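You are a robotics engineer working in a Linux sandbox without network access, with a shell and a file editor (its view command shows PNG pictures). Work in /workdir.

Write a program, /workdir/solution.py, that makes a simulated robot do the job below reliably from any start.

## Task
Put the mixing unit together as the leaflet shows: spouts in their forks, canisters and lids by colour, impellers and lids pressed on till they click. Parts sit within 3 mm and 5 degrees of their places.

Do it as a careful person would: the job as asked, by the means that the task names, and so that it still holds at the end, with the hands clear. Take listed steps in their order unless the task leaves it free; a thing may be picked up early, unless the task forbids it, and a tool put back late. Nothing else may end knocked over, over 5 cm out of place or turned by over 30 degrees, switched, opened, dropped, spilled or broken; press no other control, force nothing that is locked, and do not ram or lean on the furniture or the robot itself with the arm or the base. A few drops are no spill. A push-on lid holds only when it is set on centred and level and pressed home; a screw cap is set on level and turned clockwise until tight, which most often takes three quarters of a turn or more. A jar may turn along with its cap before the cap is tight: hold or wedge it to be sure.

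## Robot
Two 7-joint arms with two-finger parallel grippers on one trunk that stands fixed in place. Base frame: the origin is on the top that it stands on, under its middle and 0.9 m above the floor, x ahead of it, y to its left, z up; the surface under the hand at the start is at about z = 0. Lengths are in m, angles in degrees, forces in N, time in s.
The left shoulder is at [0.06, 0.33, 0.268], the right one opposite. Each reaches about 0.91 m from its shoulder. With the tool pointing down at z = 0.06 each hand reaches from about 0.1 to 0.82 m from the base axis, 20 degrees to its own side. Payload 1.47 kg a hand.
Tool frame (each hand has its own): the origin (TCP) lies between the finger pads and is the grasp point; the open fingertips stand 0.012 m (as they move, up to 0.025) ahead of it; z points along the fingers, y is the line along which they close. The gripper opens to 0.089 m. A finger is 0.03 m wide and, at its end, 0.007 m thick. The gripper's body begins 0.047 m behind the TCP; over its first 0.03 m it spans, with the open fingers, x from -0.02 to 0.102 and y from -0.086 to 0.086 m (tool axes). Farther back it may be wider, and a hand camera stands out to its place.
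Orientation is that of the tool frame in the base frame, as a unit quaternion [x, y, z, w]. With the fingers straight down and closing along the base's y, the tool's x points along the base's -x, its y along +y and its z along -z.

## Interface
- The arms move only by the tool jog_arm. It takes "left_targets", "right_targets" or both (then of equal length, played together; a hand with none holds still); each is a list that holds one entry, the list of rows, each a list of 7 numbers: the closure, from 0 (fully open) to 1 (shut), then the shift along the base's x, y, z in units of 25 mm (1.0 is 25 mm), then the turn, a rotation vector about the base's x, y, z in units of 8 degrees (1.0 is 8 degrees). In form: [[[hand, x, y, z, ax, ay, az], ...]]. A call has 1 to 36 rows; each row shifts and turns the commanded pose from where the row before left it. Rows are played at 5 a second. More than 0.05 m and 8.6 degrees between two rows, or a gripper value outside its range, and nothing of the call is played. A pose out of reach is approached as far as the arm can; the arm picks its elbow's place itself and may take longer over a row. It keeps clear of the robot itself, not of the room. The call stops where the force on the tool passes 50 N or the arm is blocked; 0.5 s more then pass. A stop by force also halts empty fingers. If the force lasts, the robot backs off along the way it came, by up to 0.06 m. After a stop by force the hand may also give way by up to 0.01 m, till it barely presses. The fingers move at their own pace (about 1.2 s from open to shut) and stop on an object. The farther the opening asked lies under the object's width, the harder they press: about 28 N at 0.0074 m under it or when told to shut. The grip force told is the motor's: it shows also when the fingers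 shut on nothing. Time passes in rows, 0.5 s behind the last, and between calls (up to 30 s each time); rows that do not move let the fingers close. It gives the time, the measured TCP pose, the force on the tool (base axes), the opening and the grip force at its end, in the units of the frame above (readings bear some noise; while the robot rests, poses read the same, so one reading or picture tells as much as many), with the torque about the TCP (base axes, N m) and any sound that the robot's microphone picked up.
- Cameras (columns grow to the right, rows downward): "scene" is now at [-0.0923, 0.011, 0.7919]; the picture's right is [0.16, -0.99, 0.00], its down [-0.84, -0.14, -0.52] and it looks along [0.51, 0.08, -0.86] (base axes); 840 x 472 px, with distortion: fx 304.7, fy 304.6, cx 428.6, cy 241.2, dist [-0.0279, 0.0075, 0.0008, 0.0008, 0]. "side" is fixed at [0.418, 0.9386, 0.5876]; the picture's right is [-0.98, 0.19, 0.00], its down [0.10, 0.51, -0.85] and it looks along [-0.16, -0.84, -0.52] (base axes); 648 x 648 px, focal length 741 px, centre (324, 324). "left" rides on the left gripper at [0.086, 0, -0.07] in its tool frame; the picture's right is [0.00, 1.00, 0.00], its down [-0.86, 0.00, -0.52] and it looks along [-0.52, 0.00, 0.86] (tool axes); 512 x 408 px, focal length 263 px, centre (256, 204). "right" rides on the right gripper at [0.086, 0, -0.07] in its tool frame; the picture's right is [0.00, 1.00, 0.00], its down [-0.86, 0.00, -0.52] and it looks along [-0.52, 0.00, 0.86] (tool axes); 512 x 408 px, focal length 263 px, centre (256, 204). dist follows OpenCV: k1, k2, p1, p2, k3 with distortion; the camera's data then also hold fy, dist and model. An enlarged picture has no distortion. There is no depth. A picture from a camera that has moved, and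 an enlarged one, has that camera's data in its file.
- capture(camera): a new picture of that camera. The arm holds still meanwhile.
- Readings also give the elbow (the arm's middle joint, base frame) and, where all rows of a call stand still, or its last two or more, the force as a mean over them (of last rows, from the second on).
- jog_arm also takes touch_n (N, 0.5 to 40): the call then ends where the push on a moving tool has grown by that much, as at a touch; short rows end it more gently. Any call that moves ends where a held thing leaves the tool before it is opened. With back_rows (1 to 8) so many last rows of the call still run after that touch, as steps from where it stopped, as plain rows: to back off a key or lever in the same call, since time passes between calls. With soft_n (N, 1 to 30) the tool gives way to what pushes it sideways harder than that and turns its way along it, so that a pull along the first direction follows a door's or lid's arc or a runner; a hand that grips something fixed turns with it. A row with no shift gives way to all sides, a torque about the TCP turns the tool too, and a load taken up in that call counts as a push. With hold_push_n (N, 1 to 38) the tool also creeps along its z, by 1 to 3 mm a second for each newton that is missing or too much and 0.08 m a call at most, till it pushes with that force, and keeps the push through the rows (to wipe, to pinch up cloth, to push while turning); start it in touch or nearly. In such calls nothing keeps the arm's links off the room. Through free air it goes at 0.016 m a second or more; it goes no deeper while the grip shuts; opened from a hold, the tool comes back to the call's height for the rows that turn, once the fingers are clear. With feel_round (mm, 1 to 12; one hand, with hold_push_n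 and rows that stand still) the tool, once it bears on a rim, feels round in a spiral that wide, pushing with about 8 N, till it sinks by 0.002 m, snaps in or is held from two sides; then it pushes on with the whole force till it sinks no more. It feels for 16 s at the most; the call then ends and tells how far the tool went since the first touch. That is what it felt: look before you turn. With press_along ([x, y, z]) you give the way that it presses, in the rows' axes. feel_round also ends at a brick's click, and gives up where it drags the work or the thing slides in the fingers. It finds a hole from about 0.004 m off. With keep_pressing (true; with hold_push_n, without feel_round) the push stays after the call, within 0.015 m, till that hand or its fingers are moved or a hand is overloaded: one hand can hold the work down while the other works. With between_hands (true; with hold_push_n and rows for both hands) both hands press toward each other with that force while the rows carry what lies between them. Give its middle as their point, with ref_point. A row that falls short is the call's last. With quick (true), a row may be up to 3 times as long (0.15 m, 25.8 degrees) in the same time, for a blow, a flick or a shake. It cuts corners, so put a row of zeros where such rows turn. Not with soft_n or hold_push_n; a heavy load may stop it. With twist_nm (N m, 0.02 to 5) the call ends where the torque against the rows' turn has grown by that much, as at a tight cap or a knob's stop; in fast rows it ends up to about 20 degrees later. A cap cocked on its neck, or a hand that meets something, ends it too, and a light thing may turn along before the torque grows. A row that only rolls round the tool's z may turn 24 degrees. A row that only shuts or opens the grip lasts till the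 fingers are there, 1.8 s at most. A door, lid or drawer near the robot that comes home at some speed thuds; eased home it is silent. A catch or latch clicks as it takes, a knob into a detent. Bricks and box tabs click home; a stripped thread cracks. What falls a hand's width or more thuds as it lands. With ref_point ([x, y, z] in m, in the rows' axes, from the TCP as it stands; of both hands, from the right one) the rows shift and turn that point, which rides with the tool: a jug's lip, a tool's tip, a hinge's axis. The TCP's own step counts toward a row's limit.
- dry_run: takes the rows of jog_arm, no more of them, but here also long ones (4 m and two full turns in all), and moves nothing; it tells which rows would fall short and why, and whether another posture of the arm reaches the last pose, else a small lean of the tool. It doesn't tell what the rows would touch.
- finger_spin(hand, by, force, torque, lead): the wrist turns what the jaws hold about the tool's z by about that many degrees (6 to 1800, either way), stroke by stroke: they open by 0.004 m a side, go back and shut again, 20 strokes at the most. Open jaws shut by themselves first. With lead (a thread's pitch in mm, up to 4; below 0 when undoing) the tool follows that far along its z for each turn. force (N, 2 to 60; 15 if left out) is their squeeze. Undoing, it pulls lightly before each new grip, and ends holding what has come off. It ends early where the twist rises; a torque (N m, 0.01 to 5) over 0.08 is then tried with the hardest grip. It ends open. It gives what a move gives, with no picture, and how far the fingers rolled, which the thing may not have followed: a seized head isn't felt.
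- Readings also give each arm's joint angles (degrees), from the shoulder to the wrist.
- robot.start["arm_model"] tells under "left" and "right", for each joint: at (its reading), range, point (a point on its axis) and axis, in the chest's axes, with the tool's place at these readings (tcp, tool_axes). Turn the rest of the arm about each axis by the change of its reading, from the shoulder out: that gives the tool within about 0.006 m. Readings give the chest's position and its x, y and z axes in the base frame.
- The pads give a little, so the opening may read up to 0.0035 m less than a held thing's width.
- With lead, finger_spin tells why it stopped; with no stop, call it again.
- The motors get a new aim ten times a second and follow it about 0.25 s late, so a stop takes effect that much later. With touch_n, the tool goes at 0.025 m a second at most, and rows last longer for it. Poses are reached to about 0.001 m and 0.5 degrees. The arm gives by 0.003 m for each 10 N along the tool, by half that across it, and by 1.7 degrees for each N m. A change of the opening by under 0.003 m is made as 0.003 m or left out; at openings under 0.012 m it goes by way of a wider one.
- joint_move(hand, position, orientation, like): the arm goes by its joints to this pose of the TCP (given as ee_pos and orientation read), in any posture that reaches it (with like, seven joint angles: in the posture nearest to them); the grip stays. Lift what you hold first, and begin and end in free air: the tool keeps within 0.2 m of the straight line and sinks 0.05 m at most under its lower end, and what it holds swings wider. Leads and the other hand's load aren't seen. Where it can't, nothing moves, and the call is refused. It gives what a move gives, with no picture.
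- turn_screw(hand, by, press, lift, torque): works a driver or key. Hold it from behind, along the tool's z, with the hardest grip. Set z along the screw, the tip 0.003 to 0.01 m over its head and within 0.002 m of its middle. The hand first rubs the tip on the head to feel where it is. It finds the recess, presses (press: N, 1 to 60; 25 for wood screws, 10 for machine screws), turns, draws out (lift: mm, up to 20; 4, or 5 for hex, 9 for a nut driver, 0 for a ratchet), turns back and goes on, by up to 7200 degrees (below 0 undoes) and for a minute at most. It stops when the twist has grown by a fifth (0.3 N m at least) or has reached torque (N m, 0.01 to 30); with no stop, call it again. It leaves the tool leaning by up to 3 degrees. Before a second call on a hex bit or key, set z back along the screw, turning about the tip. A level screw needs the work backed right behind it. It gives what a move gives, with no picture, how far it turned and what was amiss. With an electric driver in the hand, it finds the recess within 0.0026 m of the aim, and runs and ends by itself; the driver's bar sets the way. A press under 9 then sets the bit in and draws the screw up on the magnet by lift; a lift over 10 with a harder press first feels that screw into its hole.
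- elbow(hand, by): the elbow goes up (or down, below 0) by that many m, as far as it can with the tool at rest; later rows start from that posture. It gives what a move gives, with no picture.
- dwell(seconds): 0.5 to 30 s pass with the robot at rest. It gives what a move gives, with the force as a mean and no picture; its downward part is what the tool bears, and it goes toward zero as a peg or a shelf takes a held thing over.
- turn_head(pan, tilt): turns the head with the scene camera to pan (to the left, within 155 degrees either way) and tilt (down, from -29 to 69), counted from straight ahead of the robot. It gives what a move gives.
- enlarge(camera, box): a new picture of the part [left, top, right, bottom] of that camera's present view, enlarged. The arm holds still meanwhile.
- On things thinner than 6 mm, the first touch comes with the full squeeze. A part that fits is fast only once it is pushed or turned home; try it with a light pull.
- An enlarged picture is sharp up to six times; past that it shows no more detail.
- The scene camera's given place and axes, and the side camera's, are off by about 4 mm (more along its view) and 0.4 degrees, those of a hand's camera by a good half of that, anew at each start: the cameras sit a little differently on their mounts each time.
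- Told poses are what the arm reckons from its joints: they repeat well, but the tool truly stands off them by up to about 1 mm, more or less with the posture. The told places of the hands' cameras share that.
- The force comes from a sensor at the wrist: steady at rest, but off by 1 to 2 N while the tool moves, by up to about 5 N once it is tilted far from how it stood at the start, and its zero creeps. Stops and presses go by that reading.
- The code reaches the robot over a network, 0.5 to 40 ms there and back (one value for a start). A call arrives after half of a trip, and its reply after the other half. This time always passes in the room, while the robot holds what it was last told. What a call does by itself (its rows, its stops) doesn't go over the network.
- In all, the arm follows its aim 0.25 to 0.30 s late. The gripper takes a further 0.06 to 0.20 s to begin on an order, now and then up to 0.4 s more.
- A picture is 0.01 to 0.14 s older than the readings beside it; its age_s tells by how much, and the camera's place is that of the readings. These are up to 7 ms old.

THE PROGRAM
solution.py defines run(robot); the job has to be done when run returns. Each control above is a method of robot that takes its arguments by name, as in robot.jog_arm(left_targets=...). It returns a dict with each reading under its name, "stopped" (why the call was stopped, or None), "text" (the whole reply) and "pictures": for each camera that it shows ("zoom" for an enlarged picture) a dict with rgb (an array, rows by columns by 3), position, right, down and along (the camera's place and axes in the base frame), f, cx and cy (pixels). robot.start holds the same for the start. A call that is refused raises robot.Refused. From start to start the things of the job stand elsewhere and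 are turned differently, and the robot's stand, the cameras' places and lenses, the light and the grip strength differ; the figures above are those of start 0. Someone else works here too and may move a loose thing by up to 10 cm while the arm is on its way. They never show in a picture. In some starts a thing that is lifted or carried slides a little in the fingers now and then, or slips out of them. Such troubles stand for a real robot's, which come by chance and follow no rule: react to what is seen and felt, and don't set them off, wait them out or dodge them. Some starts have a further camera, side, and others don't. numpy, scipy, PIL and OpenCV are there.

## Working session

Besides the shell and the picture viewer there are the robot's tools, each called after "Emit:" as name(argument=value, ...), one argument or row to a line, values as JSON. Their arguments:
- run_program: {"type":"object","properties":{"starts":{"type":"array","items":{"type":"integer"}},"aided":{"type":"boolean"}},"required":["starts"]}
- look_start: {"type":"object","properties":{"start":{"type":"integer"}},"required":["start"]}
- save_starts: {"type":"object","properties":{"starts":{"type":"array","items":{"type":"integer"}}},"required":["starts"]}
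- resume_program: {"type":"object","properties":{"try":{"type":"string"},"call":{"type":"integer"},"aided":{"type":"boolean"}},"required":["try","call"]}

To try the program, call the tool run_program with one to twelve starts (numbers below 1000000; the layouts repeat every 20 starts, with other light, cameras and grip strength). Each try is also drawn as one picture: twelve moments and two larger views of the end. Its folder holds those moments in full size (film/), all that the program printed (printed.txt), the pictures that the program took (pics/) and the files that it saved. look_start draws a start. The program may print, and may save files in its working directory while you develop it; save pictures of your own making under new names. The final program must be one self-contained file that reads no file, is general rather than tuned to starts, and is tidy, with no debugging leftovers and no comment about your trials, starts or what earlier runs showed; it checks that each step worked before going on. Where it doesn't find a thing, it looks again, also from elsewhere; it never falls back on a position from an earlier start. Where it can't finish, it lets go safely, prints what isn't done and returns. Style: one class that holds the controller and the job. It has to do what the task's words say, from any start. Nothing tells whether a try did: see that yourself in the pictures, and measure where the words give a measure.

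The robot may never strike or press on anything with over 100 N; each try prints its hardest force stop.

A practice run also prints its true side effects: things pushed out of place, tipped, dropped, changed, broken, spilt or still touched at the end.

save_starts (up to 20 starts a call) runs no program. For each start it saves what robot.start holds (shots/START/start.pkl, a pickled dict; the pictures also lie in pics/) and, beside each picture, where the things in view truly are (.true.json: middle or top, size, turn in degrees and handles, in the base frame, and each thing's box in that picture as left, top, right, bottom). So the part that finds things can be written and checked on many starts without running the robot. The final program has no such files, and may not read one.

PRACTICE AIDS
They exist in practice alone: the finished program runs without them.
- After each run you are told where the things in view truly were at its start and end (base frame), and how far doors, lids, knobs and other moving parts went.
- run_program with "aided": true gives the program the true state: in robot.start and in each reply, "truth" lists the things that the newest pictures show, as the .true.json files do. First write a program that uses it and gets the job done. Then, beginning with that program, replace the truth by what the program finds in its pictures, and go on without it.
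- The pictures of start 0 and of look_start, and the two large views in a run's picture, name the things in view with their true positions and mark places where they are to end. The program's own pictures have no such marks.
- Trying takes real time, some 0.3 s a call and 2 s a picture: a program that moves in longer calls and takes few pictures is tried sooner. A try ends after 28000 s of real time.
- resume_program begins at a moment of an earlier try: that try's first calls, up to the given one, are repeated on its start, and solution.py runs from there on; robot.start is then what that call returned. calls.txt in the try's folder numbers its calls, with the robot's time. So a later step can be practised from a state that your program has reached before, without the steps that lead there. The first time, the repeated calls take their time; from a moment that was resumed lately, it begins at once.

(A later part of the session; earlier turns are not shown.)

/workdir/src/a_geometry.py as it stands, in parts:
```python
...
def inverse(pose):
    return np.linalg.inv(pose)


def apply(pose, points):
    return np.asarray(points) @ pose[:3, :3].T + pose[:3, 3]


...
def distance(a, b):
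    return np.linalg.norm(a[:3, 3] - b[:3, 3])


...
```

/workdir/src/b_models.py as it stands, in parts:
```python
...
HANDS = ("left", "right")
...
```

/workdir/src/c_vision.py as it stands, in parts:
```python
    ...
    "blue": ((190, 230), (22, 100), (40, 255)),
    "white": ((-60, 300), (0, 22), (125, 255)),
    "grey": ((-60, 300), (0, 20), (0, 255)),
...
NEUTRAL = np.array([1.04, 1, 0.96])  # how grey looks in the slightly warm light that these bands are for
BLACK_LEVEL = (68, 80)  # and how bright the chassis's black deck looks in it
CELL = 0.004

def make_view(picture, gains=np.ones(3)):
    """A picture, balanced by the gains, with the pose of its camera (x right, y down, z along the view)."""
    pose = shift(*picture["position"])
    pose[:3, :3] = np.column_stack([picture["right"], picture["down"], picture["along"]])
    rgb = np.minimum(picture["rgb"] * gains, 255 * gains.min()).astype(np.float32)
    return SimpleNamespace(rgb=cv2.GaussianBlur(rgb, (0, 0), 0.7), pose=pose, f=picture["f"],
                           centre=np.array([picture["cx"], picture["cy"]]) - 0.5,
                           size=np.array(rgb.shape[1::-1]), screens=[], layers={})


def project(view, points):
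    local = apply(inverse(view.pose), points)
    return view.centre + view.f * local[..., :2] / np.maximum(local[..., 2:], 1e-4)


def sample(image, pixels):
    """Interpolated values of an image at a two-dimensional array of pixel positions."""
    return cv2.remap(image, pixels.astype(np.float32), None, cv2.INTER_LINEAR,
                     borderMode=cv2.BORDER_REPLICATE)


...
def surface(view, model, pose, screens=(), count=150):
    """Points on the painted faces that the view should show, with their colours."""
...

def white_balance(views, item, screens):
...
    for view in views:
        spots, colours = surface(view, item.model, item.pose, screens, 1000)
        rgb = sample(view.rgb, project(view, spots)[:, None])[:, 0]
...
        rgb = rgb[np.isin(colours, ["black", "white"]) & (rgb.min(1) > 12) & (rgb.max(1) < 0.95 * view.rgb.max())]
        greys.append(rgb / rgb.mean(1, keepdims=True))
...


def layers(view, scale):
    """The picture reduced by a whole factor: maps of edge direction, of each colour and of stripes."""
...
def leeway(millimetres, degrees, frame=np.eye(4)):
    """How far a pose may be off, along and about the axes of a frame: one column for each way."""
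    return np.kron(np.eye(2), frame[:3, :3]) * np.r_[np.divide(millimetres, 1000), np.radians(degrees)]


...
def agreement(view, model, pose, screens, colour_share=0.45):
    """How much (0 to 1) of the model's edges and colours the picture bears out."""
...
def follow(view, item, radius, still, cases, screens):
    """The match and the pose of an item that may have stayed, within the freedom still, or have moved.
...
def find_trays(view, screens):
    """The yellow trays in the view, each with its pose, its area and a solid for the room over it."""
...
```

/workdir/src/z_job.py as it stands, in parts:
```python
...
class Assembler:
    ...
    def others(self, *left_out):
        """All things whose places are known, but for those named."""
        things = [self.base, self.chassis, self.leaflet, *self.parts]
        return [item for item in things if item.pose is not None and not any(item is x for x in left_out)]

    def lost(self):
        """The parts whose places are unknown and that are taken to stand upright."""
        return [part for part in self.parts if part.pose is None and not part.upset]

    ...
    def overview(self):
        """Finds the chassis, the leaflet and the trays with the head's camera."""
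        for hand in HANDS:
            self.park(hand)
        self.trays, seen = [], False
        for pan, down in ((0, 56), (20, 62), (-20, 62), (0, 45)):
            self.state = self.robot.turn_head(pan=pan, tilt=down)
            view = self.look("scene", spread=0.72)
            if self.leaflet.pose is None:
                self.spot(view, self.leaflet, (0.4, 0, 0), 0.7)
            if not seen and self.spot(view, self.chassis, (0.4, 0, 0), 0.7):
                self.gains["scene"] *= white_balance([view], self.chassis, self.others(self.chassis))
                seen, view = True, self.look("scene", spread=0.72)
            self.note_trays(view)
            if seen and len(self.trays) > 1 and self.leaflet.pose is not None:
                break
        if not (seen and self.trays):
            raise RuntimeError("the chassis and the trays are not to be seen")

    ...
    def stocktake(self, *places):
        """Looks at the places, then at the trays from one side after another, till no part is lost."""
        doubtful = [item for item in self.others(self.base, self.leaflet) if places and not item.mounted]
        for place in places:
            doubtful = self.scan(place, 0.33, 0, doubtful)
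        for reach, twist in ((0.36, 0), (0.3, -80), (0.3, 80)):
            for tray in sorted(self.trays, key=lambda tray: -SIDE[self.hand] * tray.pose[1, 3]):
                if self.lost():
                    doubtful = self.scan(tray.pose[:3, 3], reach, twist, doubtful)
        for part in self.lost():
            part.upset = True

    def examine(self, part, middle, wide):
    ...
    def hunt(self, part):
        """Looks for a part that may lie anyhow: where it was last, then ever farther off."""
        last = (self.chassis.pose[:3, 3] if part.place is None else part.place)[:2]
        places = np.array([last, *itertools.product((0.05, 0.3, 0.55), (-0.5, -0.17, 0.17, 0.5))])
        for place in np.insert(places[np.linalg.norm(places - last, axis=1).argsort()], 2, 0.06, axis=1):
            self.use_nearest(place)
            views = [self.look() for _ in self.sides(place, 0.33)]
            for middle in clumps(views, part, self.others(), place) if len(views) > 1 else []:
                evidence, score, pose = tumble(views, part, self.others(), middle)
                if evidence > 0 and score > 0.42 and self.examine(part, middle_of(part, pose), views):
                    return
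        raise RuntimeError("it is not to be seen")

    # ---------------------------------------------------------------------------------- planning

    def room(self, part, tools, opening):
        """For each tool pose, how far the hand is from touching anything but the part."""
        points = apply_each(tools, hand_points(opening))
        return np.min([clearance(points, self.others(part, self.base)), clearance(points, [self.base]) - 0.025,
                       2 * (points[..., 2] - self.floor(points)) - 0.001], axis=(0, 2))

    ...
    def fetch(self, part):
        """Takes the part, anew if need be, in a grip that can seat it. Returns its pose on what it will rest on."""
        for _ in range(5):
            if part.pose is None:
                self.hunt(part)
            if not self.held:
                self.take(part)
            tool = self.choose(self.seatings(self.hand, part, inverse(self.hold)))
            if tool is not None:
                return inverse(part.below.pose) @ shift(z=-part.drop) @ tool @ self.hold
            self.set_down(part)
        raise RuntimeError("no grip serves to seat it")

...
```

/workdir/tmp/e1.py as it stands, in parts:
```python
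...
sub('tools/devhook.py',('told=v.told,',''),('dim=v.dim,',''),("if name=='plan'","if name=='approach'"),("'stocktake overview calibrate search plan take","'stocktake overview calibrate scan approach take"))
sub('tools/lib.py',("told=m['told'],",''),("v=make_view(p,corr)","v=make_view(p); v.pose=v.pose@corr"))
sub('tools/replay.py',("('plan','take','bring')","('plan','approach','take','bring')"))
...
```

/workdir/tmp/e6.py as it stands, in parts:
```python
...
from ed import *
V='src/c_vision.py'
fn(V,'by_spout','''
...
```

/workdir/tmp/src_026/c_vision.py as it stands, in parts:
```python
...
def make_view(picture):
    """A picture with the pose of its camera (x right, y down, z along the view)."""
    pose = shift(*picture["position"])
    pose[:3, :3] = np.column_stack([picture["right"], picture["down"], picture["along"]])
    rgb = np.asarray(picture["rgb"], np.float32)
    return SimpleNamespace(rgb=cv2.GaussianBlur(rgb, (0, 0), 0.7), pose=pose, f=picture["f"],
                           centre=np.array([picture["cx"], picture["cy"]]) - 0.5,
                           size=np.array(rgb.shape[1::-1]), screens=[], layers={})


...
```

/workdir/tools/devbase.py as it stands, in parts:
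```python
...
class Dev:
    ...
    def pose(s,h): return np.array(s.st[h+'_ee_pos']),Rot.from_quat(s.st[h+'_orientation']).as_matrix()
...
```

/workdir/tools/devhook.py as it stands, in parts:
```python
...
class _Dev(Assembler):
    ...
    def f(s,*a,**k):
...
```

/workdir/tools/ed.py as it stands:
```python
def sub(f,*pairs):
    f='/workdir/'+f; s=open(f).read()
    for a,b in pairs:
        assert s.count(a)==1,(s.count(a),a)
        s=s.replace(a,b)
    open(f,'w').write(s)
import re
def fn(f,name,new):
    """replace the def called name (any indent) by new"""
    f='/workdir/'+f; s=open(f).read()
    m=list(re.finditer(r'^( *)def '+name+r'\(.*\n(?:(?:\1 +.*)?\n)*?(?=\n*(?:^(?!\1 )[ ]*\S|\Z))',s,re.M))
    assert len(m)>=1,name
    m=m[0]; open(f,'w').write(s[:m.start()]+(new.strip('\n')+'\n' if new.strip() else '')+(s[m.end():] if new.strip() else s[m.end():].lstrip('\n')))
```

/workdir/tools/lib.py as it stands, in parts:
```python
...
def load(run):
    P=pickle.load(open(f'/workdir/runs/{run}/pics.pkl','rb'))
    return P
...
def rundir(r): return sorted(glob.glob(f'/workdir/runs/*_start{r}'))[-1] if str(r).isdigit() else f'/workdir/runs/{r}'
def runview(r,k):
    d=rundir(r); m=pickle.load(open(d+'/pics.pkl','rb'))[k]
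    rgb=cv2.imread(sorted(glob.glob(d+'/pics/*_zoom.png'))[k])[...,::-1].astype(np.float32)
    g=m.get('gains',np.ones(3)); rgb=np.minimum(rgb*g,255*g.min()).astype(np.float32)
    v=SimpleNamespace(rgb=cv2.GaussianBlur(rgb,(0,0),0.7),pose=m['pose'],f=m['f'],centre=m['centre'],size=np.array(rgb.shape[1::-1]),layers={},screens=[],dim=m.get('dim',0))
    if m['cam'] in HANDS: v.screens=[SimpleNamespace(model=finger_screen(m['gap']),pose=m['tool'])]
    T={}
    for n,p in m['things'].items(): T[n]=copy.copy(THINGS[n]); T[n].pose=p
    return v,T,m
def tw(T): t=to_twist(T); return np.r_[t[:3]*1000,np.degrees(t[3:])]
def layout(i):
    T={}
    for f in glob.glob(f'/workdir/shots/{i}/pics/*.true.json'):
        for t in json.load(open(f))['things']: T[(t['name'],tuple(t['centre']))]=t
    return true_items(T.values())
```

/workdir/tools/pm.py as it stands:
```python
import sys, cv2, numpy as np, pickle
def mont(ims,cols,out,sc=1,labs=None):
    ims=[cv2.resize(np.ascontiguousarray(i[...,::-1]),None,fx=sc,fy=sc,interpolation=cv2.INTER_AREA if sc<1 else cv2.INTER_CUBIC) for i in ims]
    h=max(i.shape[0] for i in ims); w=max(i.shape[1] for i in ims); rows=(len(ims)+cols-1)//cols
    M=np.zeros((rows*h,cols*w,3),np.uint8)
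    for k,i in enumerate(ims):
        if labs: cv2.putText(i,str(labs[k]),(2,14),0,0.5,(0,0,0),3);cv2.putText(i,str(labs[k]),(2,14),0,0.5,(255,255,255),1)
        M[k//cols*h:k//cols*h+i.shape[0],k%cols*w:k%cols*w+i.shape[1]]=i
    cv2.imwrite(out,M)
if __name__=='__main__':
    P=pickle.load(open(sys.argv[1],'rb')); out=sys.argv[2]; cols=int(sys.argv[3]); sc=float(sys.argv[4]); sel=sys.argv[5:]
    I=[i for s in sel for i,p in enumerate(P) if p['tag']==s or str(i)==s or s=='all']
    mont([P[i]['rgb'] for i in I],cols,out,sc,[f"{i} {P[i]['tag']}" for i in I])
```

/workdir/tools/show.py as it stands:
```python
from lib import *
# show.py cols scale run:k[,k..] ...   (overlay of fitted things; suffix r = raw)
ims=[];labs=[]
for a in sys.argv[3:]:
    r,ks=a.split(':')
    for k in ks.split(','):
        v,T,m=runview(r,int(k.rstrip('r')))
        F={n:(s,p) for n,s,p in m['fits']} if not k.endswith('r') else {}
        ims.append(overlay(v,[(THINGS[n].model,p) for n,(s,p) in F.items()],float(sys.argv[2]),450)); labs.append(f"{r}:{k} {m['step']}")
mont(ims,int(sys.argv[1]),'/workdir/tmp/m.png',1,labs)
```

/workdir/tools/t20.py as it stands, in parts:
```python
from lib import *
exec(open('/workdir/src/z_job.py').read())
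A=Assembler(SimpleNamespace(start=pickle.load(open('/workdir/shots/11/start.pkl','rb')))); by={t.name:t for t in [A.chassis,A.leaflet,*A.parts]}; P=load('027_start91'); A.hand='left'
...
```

```bash
cd /workdir/tools; export OMP_NUM_THREADS=1; python - <<'E'
from ed import *
fn('src/c_vision.py','white_balance','''def white_balance(views, item, screens):
    """The gains for red, green and blue that make the item's grey faces neutral and its black ones usually dark."""
    greys, blacks = [[NEUTRAL]], [BLACK_LEVEL * 10]
    for view in views:
        spots, colours = surface(view, item.model, item.pose, screens, 1000)
        rgb = sample(view.rgb, project(view, spots)[:, None])[:, 0]
        blacks.append(rgb[colours == "black"].mean(1))
        rgb = rgb[np.isin(colours, ["black", "white"]) & (rgb.min(1) > 12) & (rgb.max(1) < 0.95 * view.rgb.max())]
        greys.append(rgb / rgb.mean(1, keepdims=True))
    level = np.median(np.concatenate(blacks))
    return NEUTRAL / np.median(np.concatenate(greys), axis=0) * np.clip(level, *BLACK_LEVEL) / level
''')
sub('src/c_vision.py',('CELL = 0.004','BLACK_LEVEL = (68, 80)  # and how bright the chassis\'s black deck looks in it\nCELL = 0.004'))
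E
cat > t33.py <<'E'
from lib import *
for d in sorted(glob.glob('/workdir/runs/036_*')+glob.glob('/workdir/runs/027_*')+glob.glob('/workdir/runs/022_*')):
    r=os.path.basename(d); P=load(r); s=''; G={}
    for cam in ('scene',)+HANDS:
        ks=[k for k,m in enumerate(P[:14]) if m['cam']==cam and m['step'][:5] in('calib','overv') and any(f[0]=='chassis' and f[1]>0.3 for f in m['fits'])]
        if not ks: continue
        if cam=='scene': ks=ks[:1]
        ch=copy.copy(THINGS['chassis']); ch.pose=[f for f in P[ks[-1]]['fits'] if f[0]=='chassis'][-1][2]
        G[cam]=white_balance([runview(r,k)[0] for k in ks[-3:]],ch,[THINGS['robot']])
        s+=f' {cam} {G[cam].mean():.2f}'
    s+=' |'
    for k,m in enumerate(P[:14]):
        if m['step'].startswith('scan') and m['cam'] in G:
            v,T,m=runview(r,k); w=copy.copy(v); g=G[m['cam']]; w.rgb=np.minimum(v.rgb*g,255*g.min()).astype(np.float32)
            for n,sc,p in m['fits']:
                it=THINGS[n]
                if sc<it.sure-0.13: continue
                new=agreement(w,it.detail,p,list(T.values()),0.9); old=agreement(v,it.detail,p,list(T.values()),0.9)
                if abs(new-old)>0.06: s+=f' {it.kind} {old:.2f}>{new:.2f}'
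    print(r,s)
E
python t33.py
```

```text
022_start60  scene 1.00 left 1.00 right 1.01 | chamber 0.78>0.70 chamber 0.82>0.75 cover 0.85>0.78
022_start61  scene 1.06 left 0.93 right 0.96 | canister 0.82>0.69
022_start63  scene 1.15 left 0.95 right 1.00 |
022_start64  scene 1.14 left 0.99 right 0.94 | cover 0.62>0.75 cover 0.66>0.77
022_start66  scene 1.18 left 1.00 right 0.89 | cover 0.54>0.74 cover 0.35>0.59
022_start67  scene 1.22 left 0.95 right 1.00 |
022_start70  scene 1.19 left 1.00 right 1.00 |
022_start72  scene 1.03 left 0.95 right 0.90 | cover 0.69>0.83
022_start74  scene 1.12 left 0.98 right 0.77 | chamber 0.80>0.87 funnel 0.83>0.59 cover 0.70>0.78
022_start75  scene 1.04 left 0.99 right 0.96 | cover 0.84>0.78
022_start77  scene 1.11 left 1.00 right 0.97 |
022_start79  scene 1.09 left 1.00 right 1.00 |
027_start80  scene 1.02 |
027_start81  scene 1.12 left 0.96 right 1.01 | funnel 0.90>0.84 cover 0.86>0.79 cover 0.88>0.80
027_start82  scene 1.05 left 1.00 right 0.90 | cover 0.44>0.62 cover 0.38>0.61
027_start85  scene 1.14 left 0.91 right 0.97 | cover 0.57>0.65 lid 0.64>0.72
027_start88  scene 1.19 left 1.00 right 1.00 |
027_start89  scene 1.00 left 1.00 right 1.04 | chamber 0.27>0.71 chamber 0.27>0.71 chamber 0.27>0.73 chamber 0.27>0.73 lid 0.77>0.93 chamber 0.40>0.82
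027_start91  scene 1.11 left 1.00 right 1.00 | cover 0.53>0.65 canister 0.72>0.80
027_start93  scene 1.24 left 1.00 right 1.03 | cover 0.59>0.52 pan 0.53>0.60 lid 0.82>0.75
027_start94  scene 1.17 left 0.95 right 0.91 | funnel 0.74>0.47 funnel 0.64>0.40 cover 0.60>0.53
027_start96  scene 1.19 left 1.00 right 1.00 |
027_start98  scene 1.09 left 1.00 right 0.96 | cover 0.72>0.80 cover 0.56>0.71
027_start99  scene 1.12 left 0.87 right 0.84 | cover 0.55>0.75 cover 0.48>0.82
036_start100  scene 1.00 left 1.00 right 1.36 | chamber 0.59>0.66 funnel 0.50>0.80 funnel 0.50>0.80 funnel 0.43>0.82 funnel 0.43>0.82 funnel 0.45>0.83 funnel 0.45>0.83
036_start103  scene 1.19 left 1.00 right 1.00 | lid 0.72>0.59
036_start104  scene 1.12 left 1.00 right 1.00 |
036_start106  scene 1.14 left 1.16 right 1.00 | canister 0.60>0.71 lid 0.73>0.62
036_start107  scene 1.15 left 1.00 right 1.00 | funnel 0.80>0.74 cover 0.71>0.58
036_start109  scene 1.00 left 1.00 right 1.15 | funnel 0.69>0.81
036_start110  scene 1.29 left 1.00 right 1.00 |
036_start111  scene 1.07 left 1.00 right 1.00 | cover 0.74>0.67 cover 0.62>0.53 lid 0.61>0.50
036_start112  scene 1.20 left 0.93 right 0.97 | chamber 0.69>0.62 chamber 0.86>0.75 funnel 0.84>0.67 funnel 0.84>0.75 cover 0.76>0.69 cover 0.78>0.71 pan 0.68>0.56
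036_start115  scene 1.32 left 1.00 right 1.00 |
036_start117  scene 1.26 left 1.00 right 1.01 | chamber 0.74>0.67 chamber 0.84>0.77 funnel 0.83>0.57 funnel 0.84>0.69 cover 0.77>0.71 cover 0.87>0.79 canister 0.78>0.71 canister 0.71>0.61 lid 0.77>0.69
036_start119  scene 1.00 left 1.02 right 1.00 | cover 0.60>0.70
```

```bash
cd /workdir/tools; export OMP_NUM_THREADS=1; cat > t34.py <<'E'
from lib import *
for a in sys.argv[1:]: exec(a)
def rawview(r,k,g):
    v,T,m=runview(r,k); rgb=cv2.imread(sorted(glob.glob(rundir(r)+'/pics/*_zoom.png'))[k])[...,::-1].astype(np.float32)
    v.rgb=cv2.GaussianBlur(np.minimum(rgb*g,255*g.min()).astype(np.float32),(0,0),0.7); return v,T,m
S={}
for d in sorted(glob.glob('/workdir/runs/036_*')+glob.glob('/workdir/runs/027_*')+glob.glob('/workdir/runs/022_*')):
    r=os.path.basename(d); P=load(r); s=''; G={}
    for cam in HANDS:
        ks=[k for k,m in enumerate(P[:14]) if m['cam']==cam and m['step'][:5] in('calib','overv') and any(f[0]=='chassis' and f[1]>0.3 for f in m['fits'])]
        if not ks: continue
        ch=copy.copy(THINGS['chassis']); ch.pose=[f for f in P[ks[-1]]['fits'] if f[0]=='chassis'][-1][2]
        G[cam]=white_balance([rawview(r,k,np.ones(3))[0] for k in ks[-3:]],ch,[THINGS['robot']])
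    true=layout(1000+int(r.split('start')[1])%20)
    for k,m in enumerate(P[:12]):
        if m['step'].startswith('scan') and m['cam'] in G:
            v,T,m=rawview(r,k,G[m['cam']])
            for n,sc,p in m['fits']:
                it=THINGS[n]
                if not any(t.kind==it.kind and distance(t.pose,p)<0.008 for t in true): continue
                scr=list(T.values())+[t for t in true if distance(t.pose,p)>0.008 and t.height>it.height and t.kind!='chassis']
                new=agreement(v,it.detail,p,scr,0.9); S.setdefault(it.kind,[]).append((round(new,2),r[9:]+':'+str(k)))
                if it.kind=='funnel' and new<0.72:
                    sp,c=surface(v,it.model,p,[],300); hsv=cv2.cvtColor(sample(v.rgb,project(v,sp)[:,None]),cv2.COLOR_RGB2HSV)[:,0]
                    print(r,k,G[m['cam']],round(new,2),np.median(hsv,axis=0))
for k,v in S.items(): print(k,THINGS['tea '+k if k!='pan' else k].sure,len(v),np.median([a for a,b in v]),[f'{a}@{b}' for a,b in sorted(v)[:7]])
E
python t34.py
```

```text
022_start72 7 [0.87 0.9  0.93] 0.69 [ 35.91   0.14 145.91]
022_start72 7 [0.87 0.9  0.93] 0.57 [ 36.3    0.15 164.09]
022_start72 10 [0.87 0.9  0.93] 0.69 [ 36.96   0.16 162.02]
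022_start74 7 [0.73 0.77 0.8 ] 0.59 [ 36.37   0.14 112.82]
027_start94 7 [1.   0.92 0.81] 0.51 [ 34.34   0.17 168.79]
027_start94 7 [1.   0.92 0.81] 0.44 [ 34.25   0.16 170.01]
chamber 0.35 73 0.74 ['0.45@94:7', '0.5@72:7', '0.55@66:7', '0.55@67:7', '0.56@107:8', '0.58@109:8', '0.59@110:8']
funnel 0.55 71 0.83 ['0.44@94:7', '0.51@94:7', '0.57@72:7', '0.59@74:7', '0.69@72:10', '0.69@72:7', '0.72@66:7']
impeller 0.35 70 0.765 ['0.67@66:7', '0.67@72:7', '0.67@94:7', '0.68@119:8', '0.69@107:8', '0.69@109:8', '0.69@67:7']
cover 0.4 71 0.75 ['0.3@77:7', '0.32@79:7', '0.45@94:7', '0.49@72:10', '0.51@106:8', '0.52@93:7', '0.53@94:10']
canister 0.45 70 0.75 ['0.49@112:9', '0.55@112:9', '0.56@109:9', '0.57@109:9', '0.58@103:9', '0.59@72:8', '0.59@75:8']
pan 0.48 35 0.7 ['0.6@93:8', '0.62@109:9', '0.62@119:9', '0.63@79:8', '0.66@100:9', '0.66@72:8', '0.66@77:8']
lid 0.5 70 0.785 ['0.55@82:9', '0.58@109:9', '0.59@79:8', '0.61@111:9', '0.63@112:9', '0.65@99:8', '0.66@63:8']
```

```bash
cd /workdir/tools; export OMP_NUM_THREADS=1; cat > t35.py <<'E'
exec(open('t34.py').read().split('S={}')[0])
ims=[]
for r,k,G in(('027_start94',7,(1,.92,.81)),('022_start74',7,(.73,.77,.8)),('022_start72',7,(.87,.9,.93))):
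  row=[]
  for g in (np.ones(3),np.array(G)):
    v,T,m=rawview(r,k,g); F=[p for n,s,p in m['fits'] if 'funnel' in n]
    u=project(v,np.mean([apply(p,(0,0,.02)) for p in F],0)).astype(int)
    im=np.clip(v.rgb,0,255).astype(np.uint8); row.append(cv2.resize(im[u[1]-50:u[1]+50,u[0]-70:u[0]+70],None,fx=2.5,fy=2.5,interpolation=cv2.INTER_CUBIC))
    print(r,[(round(agreement(v,THINGS['tea funnel'].model,p,[],0),2),round(agreement(v,THINGS['tea funnel'].model,p,[],.9),2)) for p in F])
  ims.append(np.vstack(row))
cv2.imwrite('../tmp/m.png',np.hstack(ims)[...,::-1])
E
python t35.py
```

```text
027_start94 [(np.float64(0.75), np.float64(0.74)), (np.float64(0.64), np.float64(0.64))]
027_start94 [(np.float64(0.55), np.float64(0.51)), (np.float64(0.46), np.float64(0.44))]
022_start74 [(np.float64(0.94), np.float64(0.83)), (np.float64(0.91), np.float64(0.83))]
022_start74 [(np.float64(0.92), np.float64(0.83)), (np.float64(0.9), np.float64(0.58))]
022_start72 [(np.float64(0.72), np.float64(0.68)), (np.float64(0.61), np.float64(0.55))]
022_start72 [(np.float64(0.71), np.float64(0.69)), (np.float64(0.61), np.float64(0.57))]
```

View /workdir/tmp/m.png

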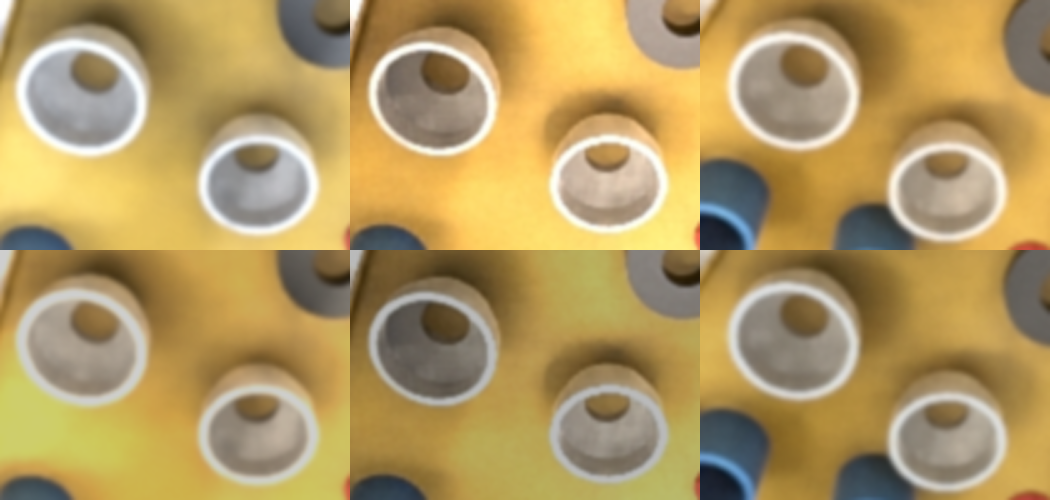

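```bash
cd /workdir/tools; export OMP_NUM_THREADS=1; python - <<'E'
from ed import *
sub('src/c_vision.py',('''    """A picture, balanced by the gains, with the pose of its camera (x right, y down, z along the view)."""''','''    """A picture with the pose of its camera (x right, y down, z along the view).

    It is balanced by the gains, which fade out where it is burnt out."""'''),
('''    rgb = np.minimum(picture["rgb"] * gains, 255 * gains.min()).astype(np.float32)
''','''    rgb = np.minimum(picture["rgb"] * gains ** (1 - (picture["rgb"] / 255) ** 8), 255).astype(np.float32)
'''))
sub('src/z_job.py',('''        for part in self.lost():
            part.upset = True
''','''        for part in self.lost():
            part.upset = part.below.pose is not None
'''),
('''        raise RuntimeError("it is not to be seen")
''','''        raise RuntimeError("it is not to be seen")

    def locate(self, part):
        """Finds a part if its place is unknown: upright on a tray, or else lying anyhow."""
        if part.pose is None and not part.upset:
            self.stocktake()
        if part.pose is None:
            self.hunt(part)
'''),
('''            if part.pose is None:
                self.hunt(part)
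            if not self.held:''','''            self.locate(part)
            if not self.held:'''),
('''        if part.pose is None:
            self.hunt(part)
        home =''','''        self.locate(part)
        home ='''))
sub('tools/lib.py',("rgb=np.minimum(rgb*g,255*g.min())","rgb=np.minimum(rgb*g**(1-(rgb/255)**8),255)"))
sub('tools/t34.py',("np.minimum(rgb*g,255*g.min())","np.minimum(rgb*g**(1-(rgb/255)**8),255)"))
E
python t34.py; python t34.py 'BLACK_LEVEL=(68,85)' 'COLOURS["white"]=((-60,300),(0,22),(115,255))'
```

```text
022_start72 7 [0.87 0.9  0.93] 0.65 [ 34.86   0.16 166.33]
022_start74 7 [0.73 0.77 0.8 ] 0.58 [ 35.3    0.15 113.46]
036_start109 8 [1.14 1.12 1.18] 0.72 [ 35.4    0.14 148.05]
chamber 0.35 73 0.74 ['0.51@72:7', '0.51@94:7', '0.56@107:8', '0.56@66:7', '0.56@67:7', '0.58@109:8', '0.59@110:8']
funnel 0.55 71 0.83 ['0.58@74:7', '0.65@72:7', '0.72@109:8', '0.75@72:7', '0.76@61:7', '0.77@100:8', '0.77@100:8']
impeller 0.35 70 0.77 ['0.67@66:7', '0.67@72:7', '0.67@94:7', '0.67@99:7', '0.68@119:8', '0.69@107:8', '0.69@109:8']
cover 0.4 71 0.75 ['0.3@77:7', '0.32@79:7', '0.45@94:7', '0.5@72:10', '0.51@106:8', '0.52@93:7', '0.53@94:10']
canister 0.45 70 0.75 ['0.48@112:9', '0.55@112:9', '0.56@109:9', '0.57@109:9', '0.58@103:9', '0.59@72:8', '0.59@75:8']
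pan 0.48 35 0.7 ['0.59@93:8', '0.62@109:9', '0.62@119:9', '0.63@79:8', '0.66@100:9', '0.66@72:8', '0.66@77:8']
lid 0.5 70 0.785 ['0.55@82:9', '0.58@109:9', '0.61@111:9', '0.61@79:8', '0.62@112:9', '0.66@99:8', '0.67@63:8']
022_start72 7 [0.87 0.9  0.93] 0.65 [ 34.86   0.16 166.33]
022_start74 7 [0.73 0.77 0.8 ] 0.69 [ 35.3    0.15 113.46]
chamber 0.35 73 0.74 ['0.51@72:7', '0.51@94:7', '0.56@107:8', '0.56@66:7', '0.56@67:7', '0.58@109:8', '0.59@110:8']
funnel 0.55 71 0.85 ['0.65@72:7', '0.69@74:7', '0.73@109:8', '0.76@72:7', '0.77@94:7', '0.78@61:7', '0.78@67:7']
impeller 0.35 70 0.77 ['0.67@66:7', '0.67@72:7', '0.67@94:7', '0.67@99:7', '0.68@119:8', '0.69@107:8', '0.69@109:8']
cover 0.4 71 0.75 ['0.3@77:7', '0.32@79:7', '0.45@94:7', '0.5@72:10', '0.51@106:8', '0.52@93:7', '0.53@94:10']
canister 0.45 70 0.75 ['0.48@112:9', '0.55@112:9', '0.57@109:9', '0.57@109:9', '0.59@103:9', '0.59@72:8', '0.6@75:8']
pan 0.48 35 0.7 ['0.61@93:8', '0.64@119:9', '0.64@79:8', '0.65@109:9', '0.67@72:8', '0.67@77:8', '0.68@112:9']
lid 0.5 70 0.785 ['0.55@82:9', '0.58@109:9', '0.61@111:9', '0.61@79:8', '0.62@112:9', '0.66@99:8', '0.67@63:8']
```

```bash
cd /workdir/tools; export OMP_NUM_THREADS=1; sed -i 's/"white": ((-60, 300), (0, 22), (125, 255))/"white": ((-60, 300), (0, 22), (120, 255))/' ../src/c_vision.py; cat > t36.py <<'E'
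exec(open('t34.py').read().split('S={}')[0])
for d in sorted(glob.glob('/workdir/runs/036_*')+glob.glob('/workdir/runs/027_*')+glob.glob('/workdir/runs/022_*')):
    r=os.path.basename(d); P=load(r)
    k=[k for k,m in enumerate(P) if m['cam']=='scene' and any(f[0]=='chassis' and f[1]>0.3 for f in m['fits'])][0]
    ch=copy.copy(THINGS['chassis']); ch.pose=[f for f in P[k]['fits'] if f[0]=='chassis'][-1][2]
    v=rawview(r,k,np.ones(3))[0]; g=white_balance([v],ch,[THINGS['robot']]); s=''
    for gg in (g/g.mean(),g):
        w=rawview(r,k,gg)[0]; y=layers(w,1)['yellow']>0.5
        s+=f" V{np.median(w.rgb.max(2)[y]):.0f} {sorted(round(t.area*16e-2) for t in find_trays(w,[ch,THINGS['robot']]))}"
    print(r[9:],round(g.mean(),2),s,end=' ; ')
E
python t36.py
```

```text
60 1.0  V187 [815, 816] V188 [815, 816] ; 61 1.06  V210 [828, 839] V219 [828, 839] ; 63 1.15  V208 [806, 827] V234 [806, 827] ; 64 1.14  V191 [804, 827] V216 [816, 827] ; 66 1.18  V189 [827, 831] V220 [827, 828] ; 67 1.22  V191 [816, 837] V228 [828, 839] ; 70 1.19  V197 [817, 827] V230 [817, 827] ; 72 1.03  V214 [804, 838] V218 [816, 838] ; 74 1.12  V197 [815, 816] V216 [815, 816] ; 75 1.04  V208 [816, 827] V215 [816, 827] ; 77 1.11  V209 [815, 827] V227 [815, 827] ; 79 1.09  V206 [804, 804] V221 [804, 804] ; 80 1.02  V177 [804, 815] V182 [804, 815] ; 81 1.12  V209 [804, 827] V228 [804, 827] ; 82 1.05  V197 [816, 816] V206 [816, 816] ; 85 1.14  V198 [804, 805] V220 [805, 813] ; 88 1.19  V202 [827, 850] V235 [827, 850] ; 89 1.0  V201 [815, 827] V202 [815, 827] ; 91 1.11  V203 [816, 816] V223 [816, 827] ; 93 1.24  V182 [839, 839] V221 [839, 850] ; 94 1.17  V193 [793, 816] V223 [804, 816] ; 96 1.19  V200 [805, 827] V232 [805, 827] ; 98 1.09  V205 [827, 827] V219 [827, 827] ; 99 1.12  V189 [793, 804] V208 [793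, 816] ; 100 1.0  V200 [804, 816] V200 [804, 816] ; 103 1.19  V204 [724, 804] V233 [726, 804] ; 104 1.12  V193 [825, 839] V214 [825, 839] ; 106 1.14  V185 [804, 816] V208 [804, 816] ; 107 1.15  V196 [805, 816] V222 [816, 816] ; 109 1.0  V211 [816, 827] V211 [816, 827] ; 110 1.29  V188 [805, 816] V238 [805, 827] ; 111 1.07  V203 [793, 793] V216 [793, 793] ; 112 1.2  V188 [816, 827] V222 [816, 827] ; 115 1.32  V177 [816, 827] V229 [816, 827] ; 117 1.26  V188 [804, 816] V233 [804, 816] ; 119 1.0  V219 [816, 827] V219 [816, 827] ; 
```

```bash
cd /workdir/tools; export OMP_NUM_THREADS=1; python - <<'E'
from ed import *
sub('src/z_job.py',('''                self.gains["scene"] *= white_balance([view], self.chassis, self.others(self.chassis))
''','''                gains = white_balance([view], self.chassis, self.others(self.chassis))
                self.gains["scene"] *= gains / gains.mean()
'''))
E
cd ..; sed -n 60,150p runs/036_start110/log.txt | grep -E "pic|reg|!!|pick|TOUCH|height|lean" | cut -c1-150; grep -E "pic|reg pan|!!|pick" runs/036_start112/log.txt | sed -n 13,42p | cut -c1-120
```

```text
  #44 pic 12 left f383
    reg pan 0.78 d [-0.5 0.1 0.0 0.0 0.0 0.2]
    pick left (194.8,407.3,44.9 h90.0 t24.0) polar [ 0.22 52.83 37.19]
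  #47 pic 13 left f263
    reg pan 0.32 d [-0.6 0.2 0.0 0.0 0.0 -0.1]
 !! it is not where it was
  #52 pic 14 left f269
    reg chassis 0.79 d [0.2 -0.4 0.0 0.0 0.0 -0.0]
    reg pan 0.50 d [-0.3 -0.2 0.0 0.0 0.0 -0.2]
    reg coffee chamber 0.86 d [0.8 0.9 -1.1 0.4 -0.0 -10.4]
    reg coffee funnel 0.88 d [-0.1 0.0 0.0 0.0 0.0 0.0]
    reg tea cover 0.54 d [0.3 0.3 0.0 0.0 0.0 0.0]
    reg tea canister 0.78 d [0.2 0.4 0.0 0.0 0.0 -0.6]
    reg coffee canister 0.63 d [-0.0 -0.7 -0.0 0.0 0.0 0.2]
    reg coffee lid 0.68 d [-0.3 0.0 0.0 0.0 0.0 -0.3]
  #55 pic 15 left f269
  #59 pic 16 left f424
    reg pan 0.58 d [-0.2 -6.7 0.0 0.0 0.0 0.2]
    pick left (194.2,423.5,43.3 h90.0 t12.0) polar [ 0.2  47.17 42.79]
  #62 pic 17 left f340
    reg pan 0.37 d [-0.0 -1.1 0.0 0.0 0.0 0.1]
  #64 pic 18 left f344
    reg pan 0.48 d [-0.2 -0.5 -0.8 0.1 0.1 0.1]
    lean 12
  #70 pic 19 left f269
    reg pan 0.76 d [-0.1 -23.4 0.1 -0.5 0.0 -0.0]
    reg chassis 0.73 d [-0.2 -0.6 0.0 0.0 0.0 0.2]
  #71 t146.1 jog_arm left_targets=24 touch_n=6 [181.9, 117.9, 81.1] F [-0.2, -0.9, 0.7] g 0.048 J [42, -23, 24, 163, 5, 48, -30] stopped in row 24 (le
 !! something is in its way
  #76 pic 20 left f269
    reg pan 0.83 d [0.0 -0.0 0.0 -0.0 -0.0 0.0]
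    reg chassis 0.77 d [0.6 0.3 -0.0 0.0 0.0 -0.5]
  #77 t159.3 jog_arm left_targets=33 touch_n=3 [378.6, 211.1, 164.5] F [0.4, 0.2, 0.2] g 0.048 J [11, -12, 7, 139, 5, 64, 15] stopped in row 32 (left 
  #83 pic 21 left f269
    reg chassis 0.66 d [-0.8 -0.3 0.0 0.0 0.0 0.1]
    reg coffee chamber 0.88 d [-0.1 -0.7 0.0 0.0 -0.0 -0.1]
    reg coffee funnel 0.87 d [0.1 0.6 0.0 0.0 0.0 0.0]
    reg tea cover 0.53 d [-0.1 0.6 0.0 0.0 0.0 0.0]
    reg tea canister 0.82 d [0.1 -0.4 0.0 0.0 0.0 -0.1]
    reg coffee canister 0.65 d [-0.1 -0.3 0.0 0.0 0.0 0.0]
    reg coffee lid 0.29 d [8.9 -8.9 -0.9 0.1 1.2 80.4]
  #86 pic 22 left f269
  #89 pic 23 left f269
  #92 pic 24 left f269
  #44 pic 12 left f449
    reg pan 0.79 d [-0.6 0.2 0.0 0.0 0.0 -0.2]
    pick left (194.8,379.1,44.9 h90.0 t24.0) polar [ 0.2  47.95 42.01]
  #47 pic 13 left f345
    reg pan 0.46 d [3.7 1.2 -0.3 -0.3 -0.1 0.1]
  #49 pic 14 left f343
    reg pan 0.29 d [-0.9 0.1 0.0 -0.0 0.0 -0.4]
 !! the fingers did not close on it
  #57 pic 15 left f269
  #60 pic 16 left f269
  #63 pic 17 left f269
  #66 pic 18 left f269
  #69 pic 19 left f269
  #72 pic 20 left f532
  #75 pic 21 left f552
  #78 pic 22 left f593
  #82 pic 23 left f373
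    reg pan 0.81 d [-0.0 0.1 0.0 0.0 0.0 -0.1]
    pick left (195.3,416.1,42.8 h88.8 t12.0) polar [ 0.19 45.23 43.57]
  #85 pic 24 left f278
    reg pan 0.73 d [-0.4 0.1 0.0 0.0 0.0 0.2]
  #87 pic 25 left f280
    reg pan 0.68 d [0.2 0.1 0.0 0.0 0.0 -0.1]
  #93 pic 26 left f269
    reg pan 0.68 d [-0.0 0.1 0.0 0.0 -0.0 0.0]
  #95 pic 27 left f280
    reg pan 0.70 d [0.0 0.0 0.0 0.0 -0.0 -0.0]
  #101 pic 28 left f349
    reg pan 0.63 d [0.4 -0.2 0.0 -0.0 0.0 -0.3]
  #114 pic 29 right f789
```

```bash
cd /workdir/tools; export OMP_NUM_THREADS=1; python show.py 3 0.9 110:13,16,19 112:13,14,24; sed -n 105,150p ../runs/036_start110/log.txt | grep -v "reg " | cut -c1-210
```

```text
  #64 pic 18 left f344
  #66 t131.9 jog_arm left_targets=3 [193.8, 434.7, 111.9] F [0.0, 0.1, -0.7] g 0.048 J [-15, -62, -40, 174, -27, 71, 67]  
    lean 12
  #67 t133.1 elbow hand=left by=0.0691 [194.3, 434.9, 111.7] F [0.1, -0.2, -0.7] g 0.048 J [-38, -52, -12, 175, -1, 65, 46]  {'left hand out of reach, approached as far as the arm can': 'row 1'}
 bring pan left
  #69 t139.4 jog_arm left_targets=28 [182.0, 137.8, 179.2] F [0.6, -0.5, -0.6] g 0.048 J [44, -40, 18, 157, 5, 72, -36]  
  #70 pic 19 left f269
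  #71 t146.1 jog_arm left_targets=24 touch_n=6 [181.9, 117.9, 81.1] F [-0.2, -0.9, 0.7] g 0.048 J [42, -23, 24, 163, 5, 48, -30] stopped in row 24 (left hand): TOUCH 
 !! something is in its way
 recover pan left
  #73 t147.2 jog_arm left_targets=3 [181.6, 107.9, 149.0] F [0.1, -0.2, -0.3] g 0.048 J [44, -31, 21, 156, 6, 64, -32]  
 set_down pan left
  #75 t152.2 jog_arm left_targets=15 [386.8, 211.3, 233.0] F [0.2, -0.3, -0.6] g 0.048 J [11, -15, 6, 130, 5, 76, 15]  
  #76 pic 20 left f269
  #77 t159.3 jog_arm left_targets=33 touch_n=3 [378.6, 211.1, 164.5] F [0.4, 0.2, 0.2] g 0.048 J [11, -12, 7, 139, 5, 64, 15] stopped in row 32 (left hand): TOUCH 
 let_go  left
  #78 t160.8 jog_arm left_targets=1 [378.6, 211.1, 164.5] F [0.4, -0.2, 0.2] g 0.0562 J [11, -12, 7, 139, 5, 64, 15]  
  #80 t161.9 jog_arm left_targets=3 [387.2, 211.4, 208.5] F [0.2, -0.5, -0.2] g 0.0562 J [11, -13, 6, 133, 5, 72, 15]  
 stocktake  left
 scan  left
  #82 t164.2 jog_arm left_targets=6 [411.2, 175.7, 329.6] F [-0.2, -0.4, 0.3] g 0.0889 J [15, -19, 7, 119, 2, 79, -2]  
  #83 pic 21 left f269
 scan  left
  #85 t168.0 jog_arm left_targets=3 [410.9, 178.0, 332.1] F [0.2, -0.4, 0.2] g 0.0889 J [15, -19, 7, 119, 2, 80, -3]  
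  #86 pic 22 left f269
 scan  left
  #88 t170.6 jog_arm left_targets=10 [372.1, 478.9, 237.2] F [0.4, -0.1, 0.6] g 0.0889 J [-9, -25, -14, 139, -6, 66, 6]  
  #89 pic 23 left f269
    disc coffee lid 0.86 (247.7,523.3,4.0 h-1.0 t0.0) 0.3s
MOUNT PAN left
 hunt pan left
  #91 t175.9 jog_arm left_targets=22 [287.5, 140.4, 271.8] F [0.2, -0.4, -0.1] g 0.0889 J [41, -36, -1, 142, -1, 75, -83]  
  #92 pic 24 left f269
  #94 t179.7 jog_arm left_targets=16 [411.3, 178.2, 271.4] F [0.3, -0.5, 0.0] g 0.0889 J [16, -18, 6, 128, 2, 70, -2]  
```

View /workdir/tmp/m.png

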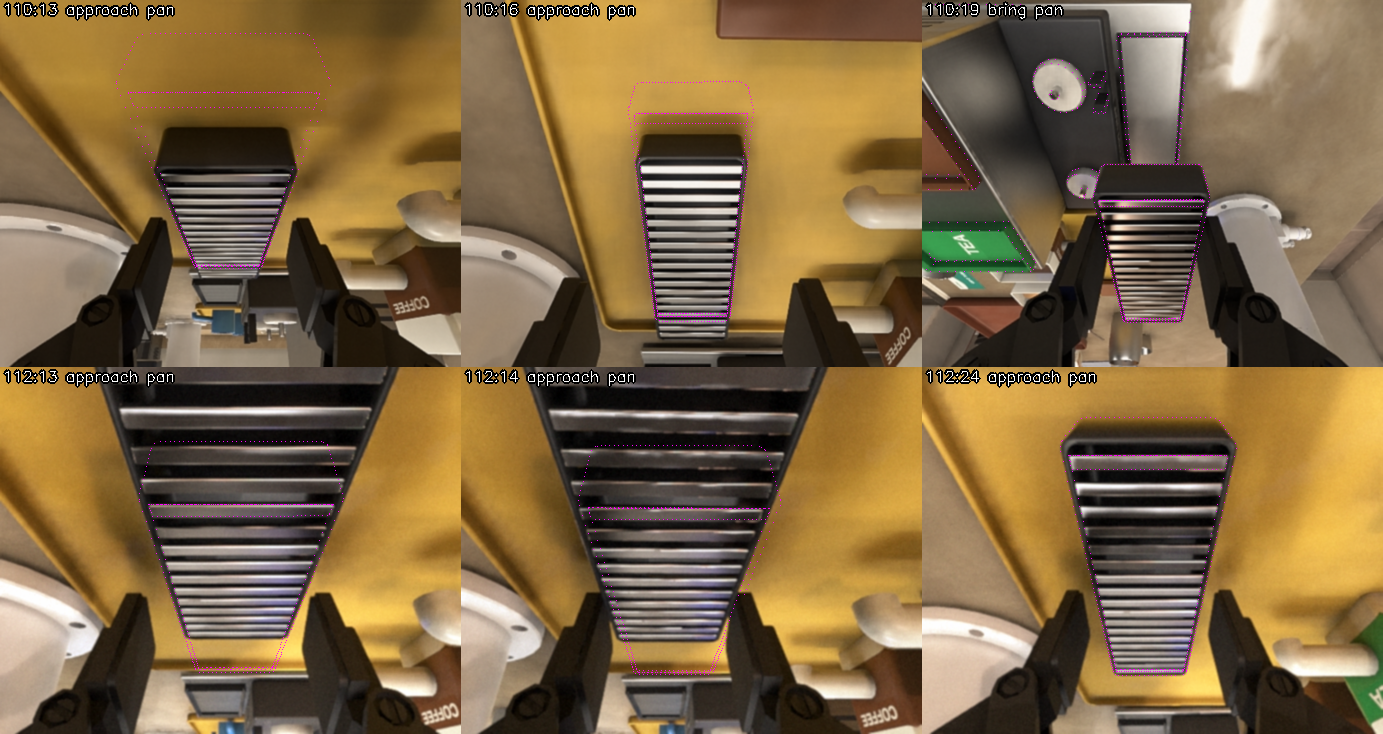

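```bash
cd /workdir; for r in runs/036_* runs/027_* runs/022_*; do echo ${r#runs/} $(grep -h "reg pan" $r/log.txt | awk '{print $3}' | tr '\n' ' '); done
```

```text
036_start100 0.86 0.78 0.80 0.62 0.82 0.77 0.78 0.81 0.85 0.65
036_start103 0.71 0.79 0.75 0.75 0.76 0.78 0.71
036_start104 0.77 0.67 0.64 0.77 0.71 0.84
036_start106 0.87 0.75 0.74 0.79 0.78 0.87 0.81 0.81 0.82 0.80
036_start107 0.82 0.93 0.90 0.90 0.93 0.78
036_start109 0.72 0.76 0.66 0.70 0.59 0.54
036_start110 0.78 0.32 0.50 0.58 0.37 0.48 0.76 0.83 0.73 0.80 0.81 0.80 0.80 0.71
036_start111 0.84 0.92 0.82 0.85 0.85 0.74
036_start112 0.79 0.46 0.29 0.81 0.73 0.68 0.68 0.70 0.63
036_start115 0.86 0.88 0.82 0.90 0.85 0.72
036_start117 0.79 0.08 0.12 0.70 0.65 0.72 0.77 0.75 0.73
036_start119 0.81 0.66 0.78 0.85 0.75 0.59
027_start80
027_start81 0.84 0.95 0.92 0.89 0.89 0.73
027_start82 0.68 0.67 0.63 0.61 0.57 0.53 0.70
027_start85 0.71 0.72 0.67 0.71 0.70 0.73
027_start88 0.79 0.80 0.73 0.80 0.83 0.73
027_start89 0.65 0.84 0.74 0.65 0.71 0.63
027_start91 0.77 0.66 0.74 0.86 0.72 0.64
027_start93 0.93 0.81 0.89 0.82 0.77 0.78 0.78 0.80 0.76 0.75 0.70 0.60 0.86
027_start94 0.91 0.78 0.78 0.90 0.76 0.75
027_start96 0.83 0.74 0.68 0.75 0.67 0.74
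027_start98 0.86 0.79 0.71 0.75 0.80 0.65
027_start99 0.83 0.82 0.83 0.87 0.87 0.66
022_start60 0.88 0.75 0.82 0.77 0.80
022_start61 0.90 0.77 0.88 0.80 0.76
022_start63 0.79 0.77 0.78 0.77 0.74
022_start64 0.73 0.25 0.75 0.69 0.79 0.75 0.65
022_start66 0.57 0.65 0.63 0.65 0.46
022_start67 0.87 0.75 0.81 0.80 0.77
022_start70 0.86 0.71 0.76 0.81 0.79
022_start72 0.69 0.55 0.58 0.57 0.63
022_start74 0.83 0.87 0.86 0.85 0.69
022_start75 0.82 0.78 0.82 0.77 0.67
022_start77 0.83 0.76 0.81 0.64 0.71
022_start79 0.80 0.87 0.91 0.88
```

```bash
cd /workdir/tools; export OMP_NUM_THREADS=1; cat > t37.py <<'E'
from lib import *
for d in sorted(glob.glob('/workdir/runs/036_*')+glob.glob('/workdir/runs/027_*')):
    r=os.path.basename(d); P=load(r)
    for k,m in enumerate(P):
        if 'pan' in m['things'] and m['held']!='pan' and m['step'][:4] not in('hunt','exam') and any(f[0]=='pan' and f[1]<0.75 for f in m['fits']):
            v,T,m=runview(r,k); it=T['pan']; scr=[t for t in T.values() if t is not it]
            still, free = leeway((5, 5, 0), (0, 0, 3)), leeway((5, 5, 5), (4, 4, 3), it.pose)
            cases = [(still, []), (free, np.outer(range(10, it.repeat, 10), it.pose[:3, 2]))]
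            a,b=(follow(v,it,rad,still,cases,scr) for rad in (0.011,0.05))
            if distance(a[1],b[1])>0.001 or b[0]<0.55: print(r,k,round(a[0],2),tw(inverse(it.pose)@a[1]),round(b[0],2),tw(inverse(it.pose)@b[1]))
E
python t37.py
```

```text
036_start100 23 0.54 [-3.28 -4.    1.49 -0.28 -1.25  1.53] 0.41 [-0.42  0.28  0.    0.    0.   -0.58]
036_start109 17 0.54 [ 0.59 -0.65 -0.    0.   -0.   -0.37] 0.54 [ 0.59 -0.65 -0.    0.   -0.   -0.37]
036_start110 13 0.32 [-0.6   0.2  -0.    0.    0.   -0.09] 0.66 [ -0.57 -30.8    0.     0.     0.     0.03]
036_start110 14 0.5 [-0.36 -0.16  0.    0.    0.   -0.21] 0.8 [ -0.53 -31.91   0.     0.     0.    -0.05]
036_start110 16 0.58 [-0.23 -6.7   0.    0.    0.    0.16] 0.82 [ -0.16 -30.8    0.     0.     0.     0.11]
036_start110 17 0.5 [ 0.02 -2.62 -0.53  0.76 -0.08  0.07] 0.75 [  0.04 -23.89   0.     0.     0.     0.11]
036_start110 18 0.47 [-0.21 -2.24 -0.82  0.68  0.11  0.05] 0.72 [ -0.15 -22.82   0.     0.     0.     0.07]
036_start112 13 0.49 [ 3.85 -6.1  -0.    0.    0.    0.27] 0.51 [ 3.7  25.57  0.    0.    0.    0.05]
036_start112 14 0.28 [-0.86  0.06  0.   -0.    0.   -0.37] 0.28 [-0.86  0.06  0.   -0.    0.   -0.37]
036_start117 13 0.08 [0.27 0.53 0.   0.   0.   0.15] 0.76 [21.78 44.71  0.    0.    0.   -0.27]
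036_start117 14 0.13 [-0.57 -0.19  0.    0.    0.   -0.52] 0.72 [22.56 41.64  0.    0.    0.   -0.18]
036_start117 16 0.82 [-0.7   3.79 -0.25 -0.17 -0.08 -0.17] 0.7 [-0.75 -0.55  0.    0.    0.   -0.16]
036_start117 18 0.6 [-0.14 -0.02  0.    0.    0.    0.08] 0.72 [-0.17  4.54 -0.51  0.01  0.16  0.07]
```

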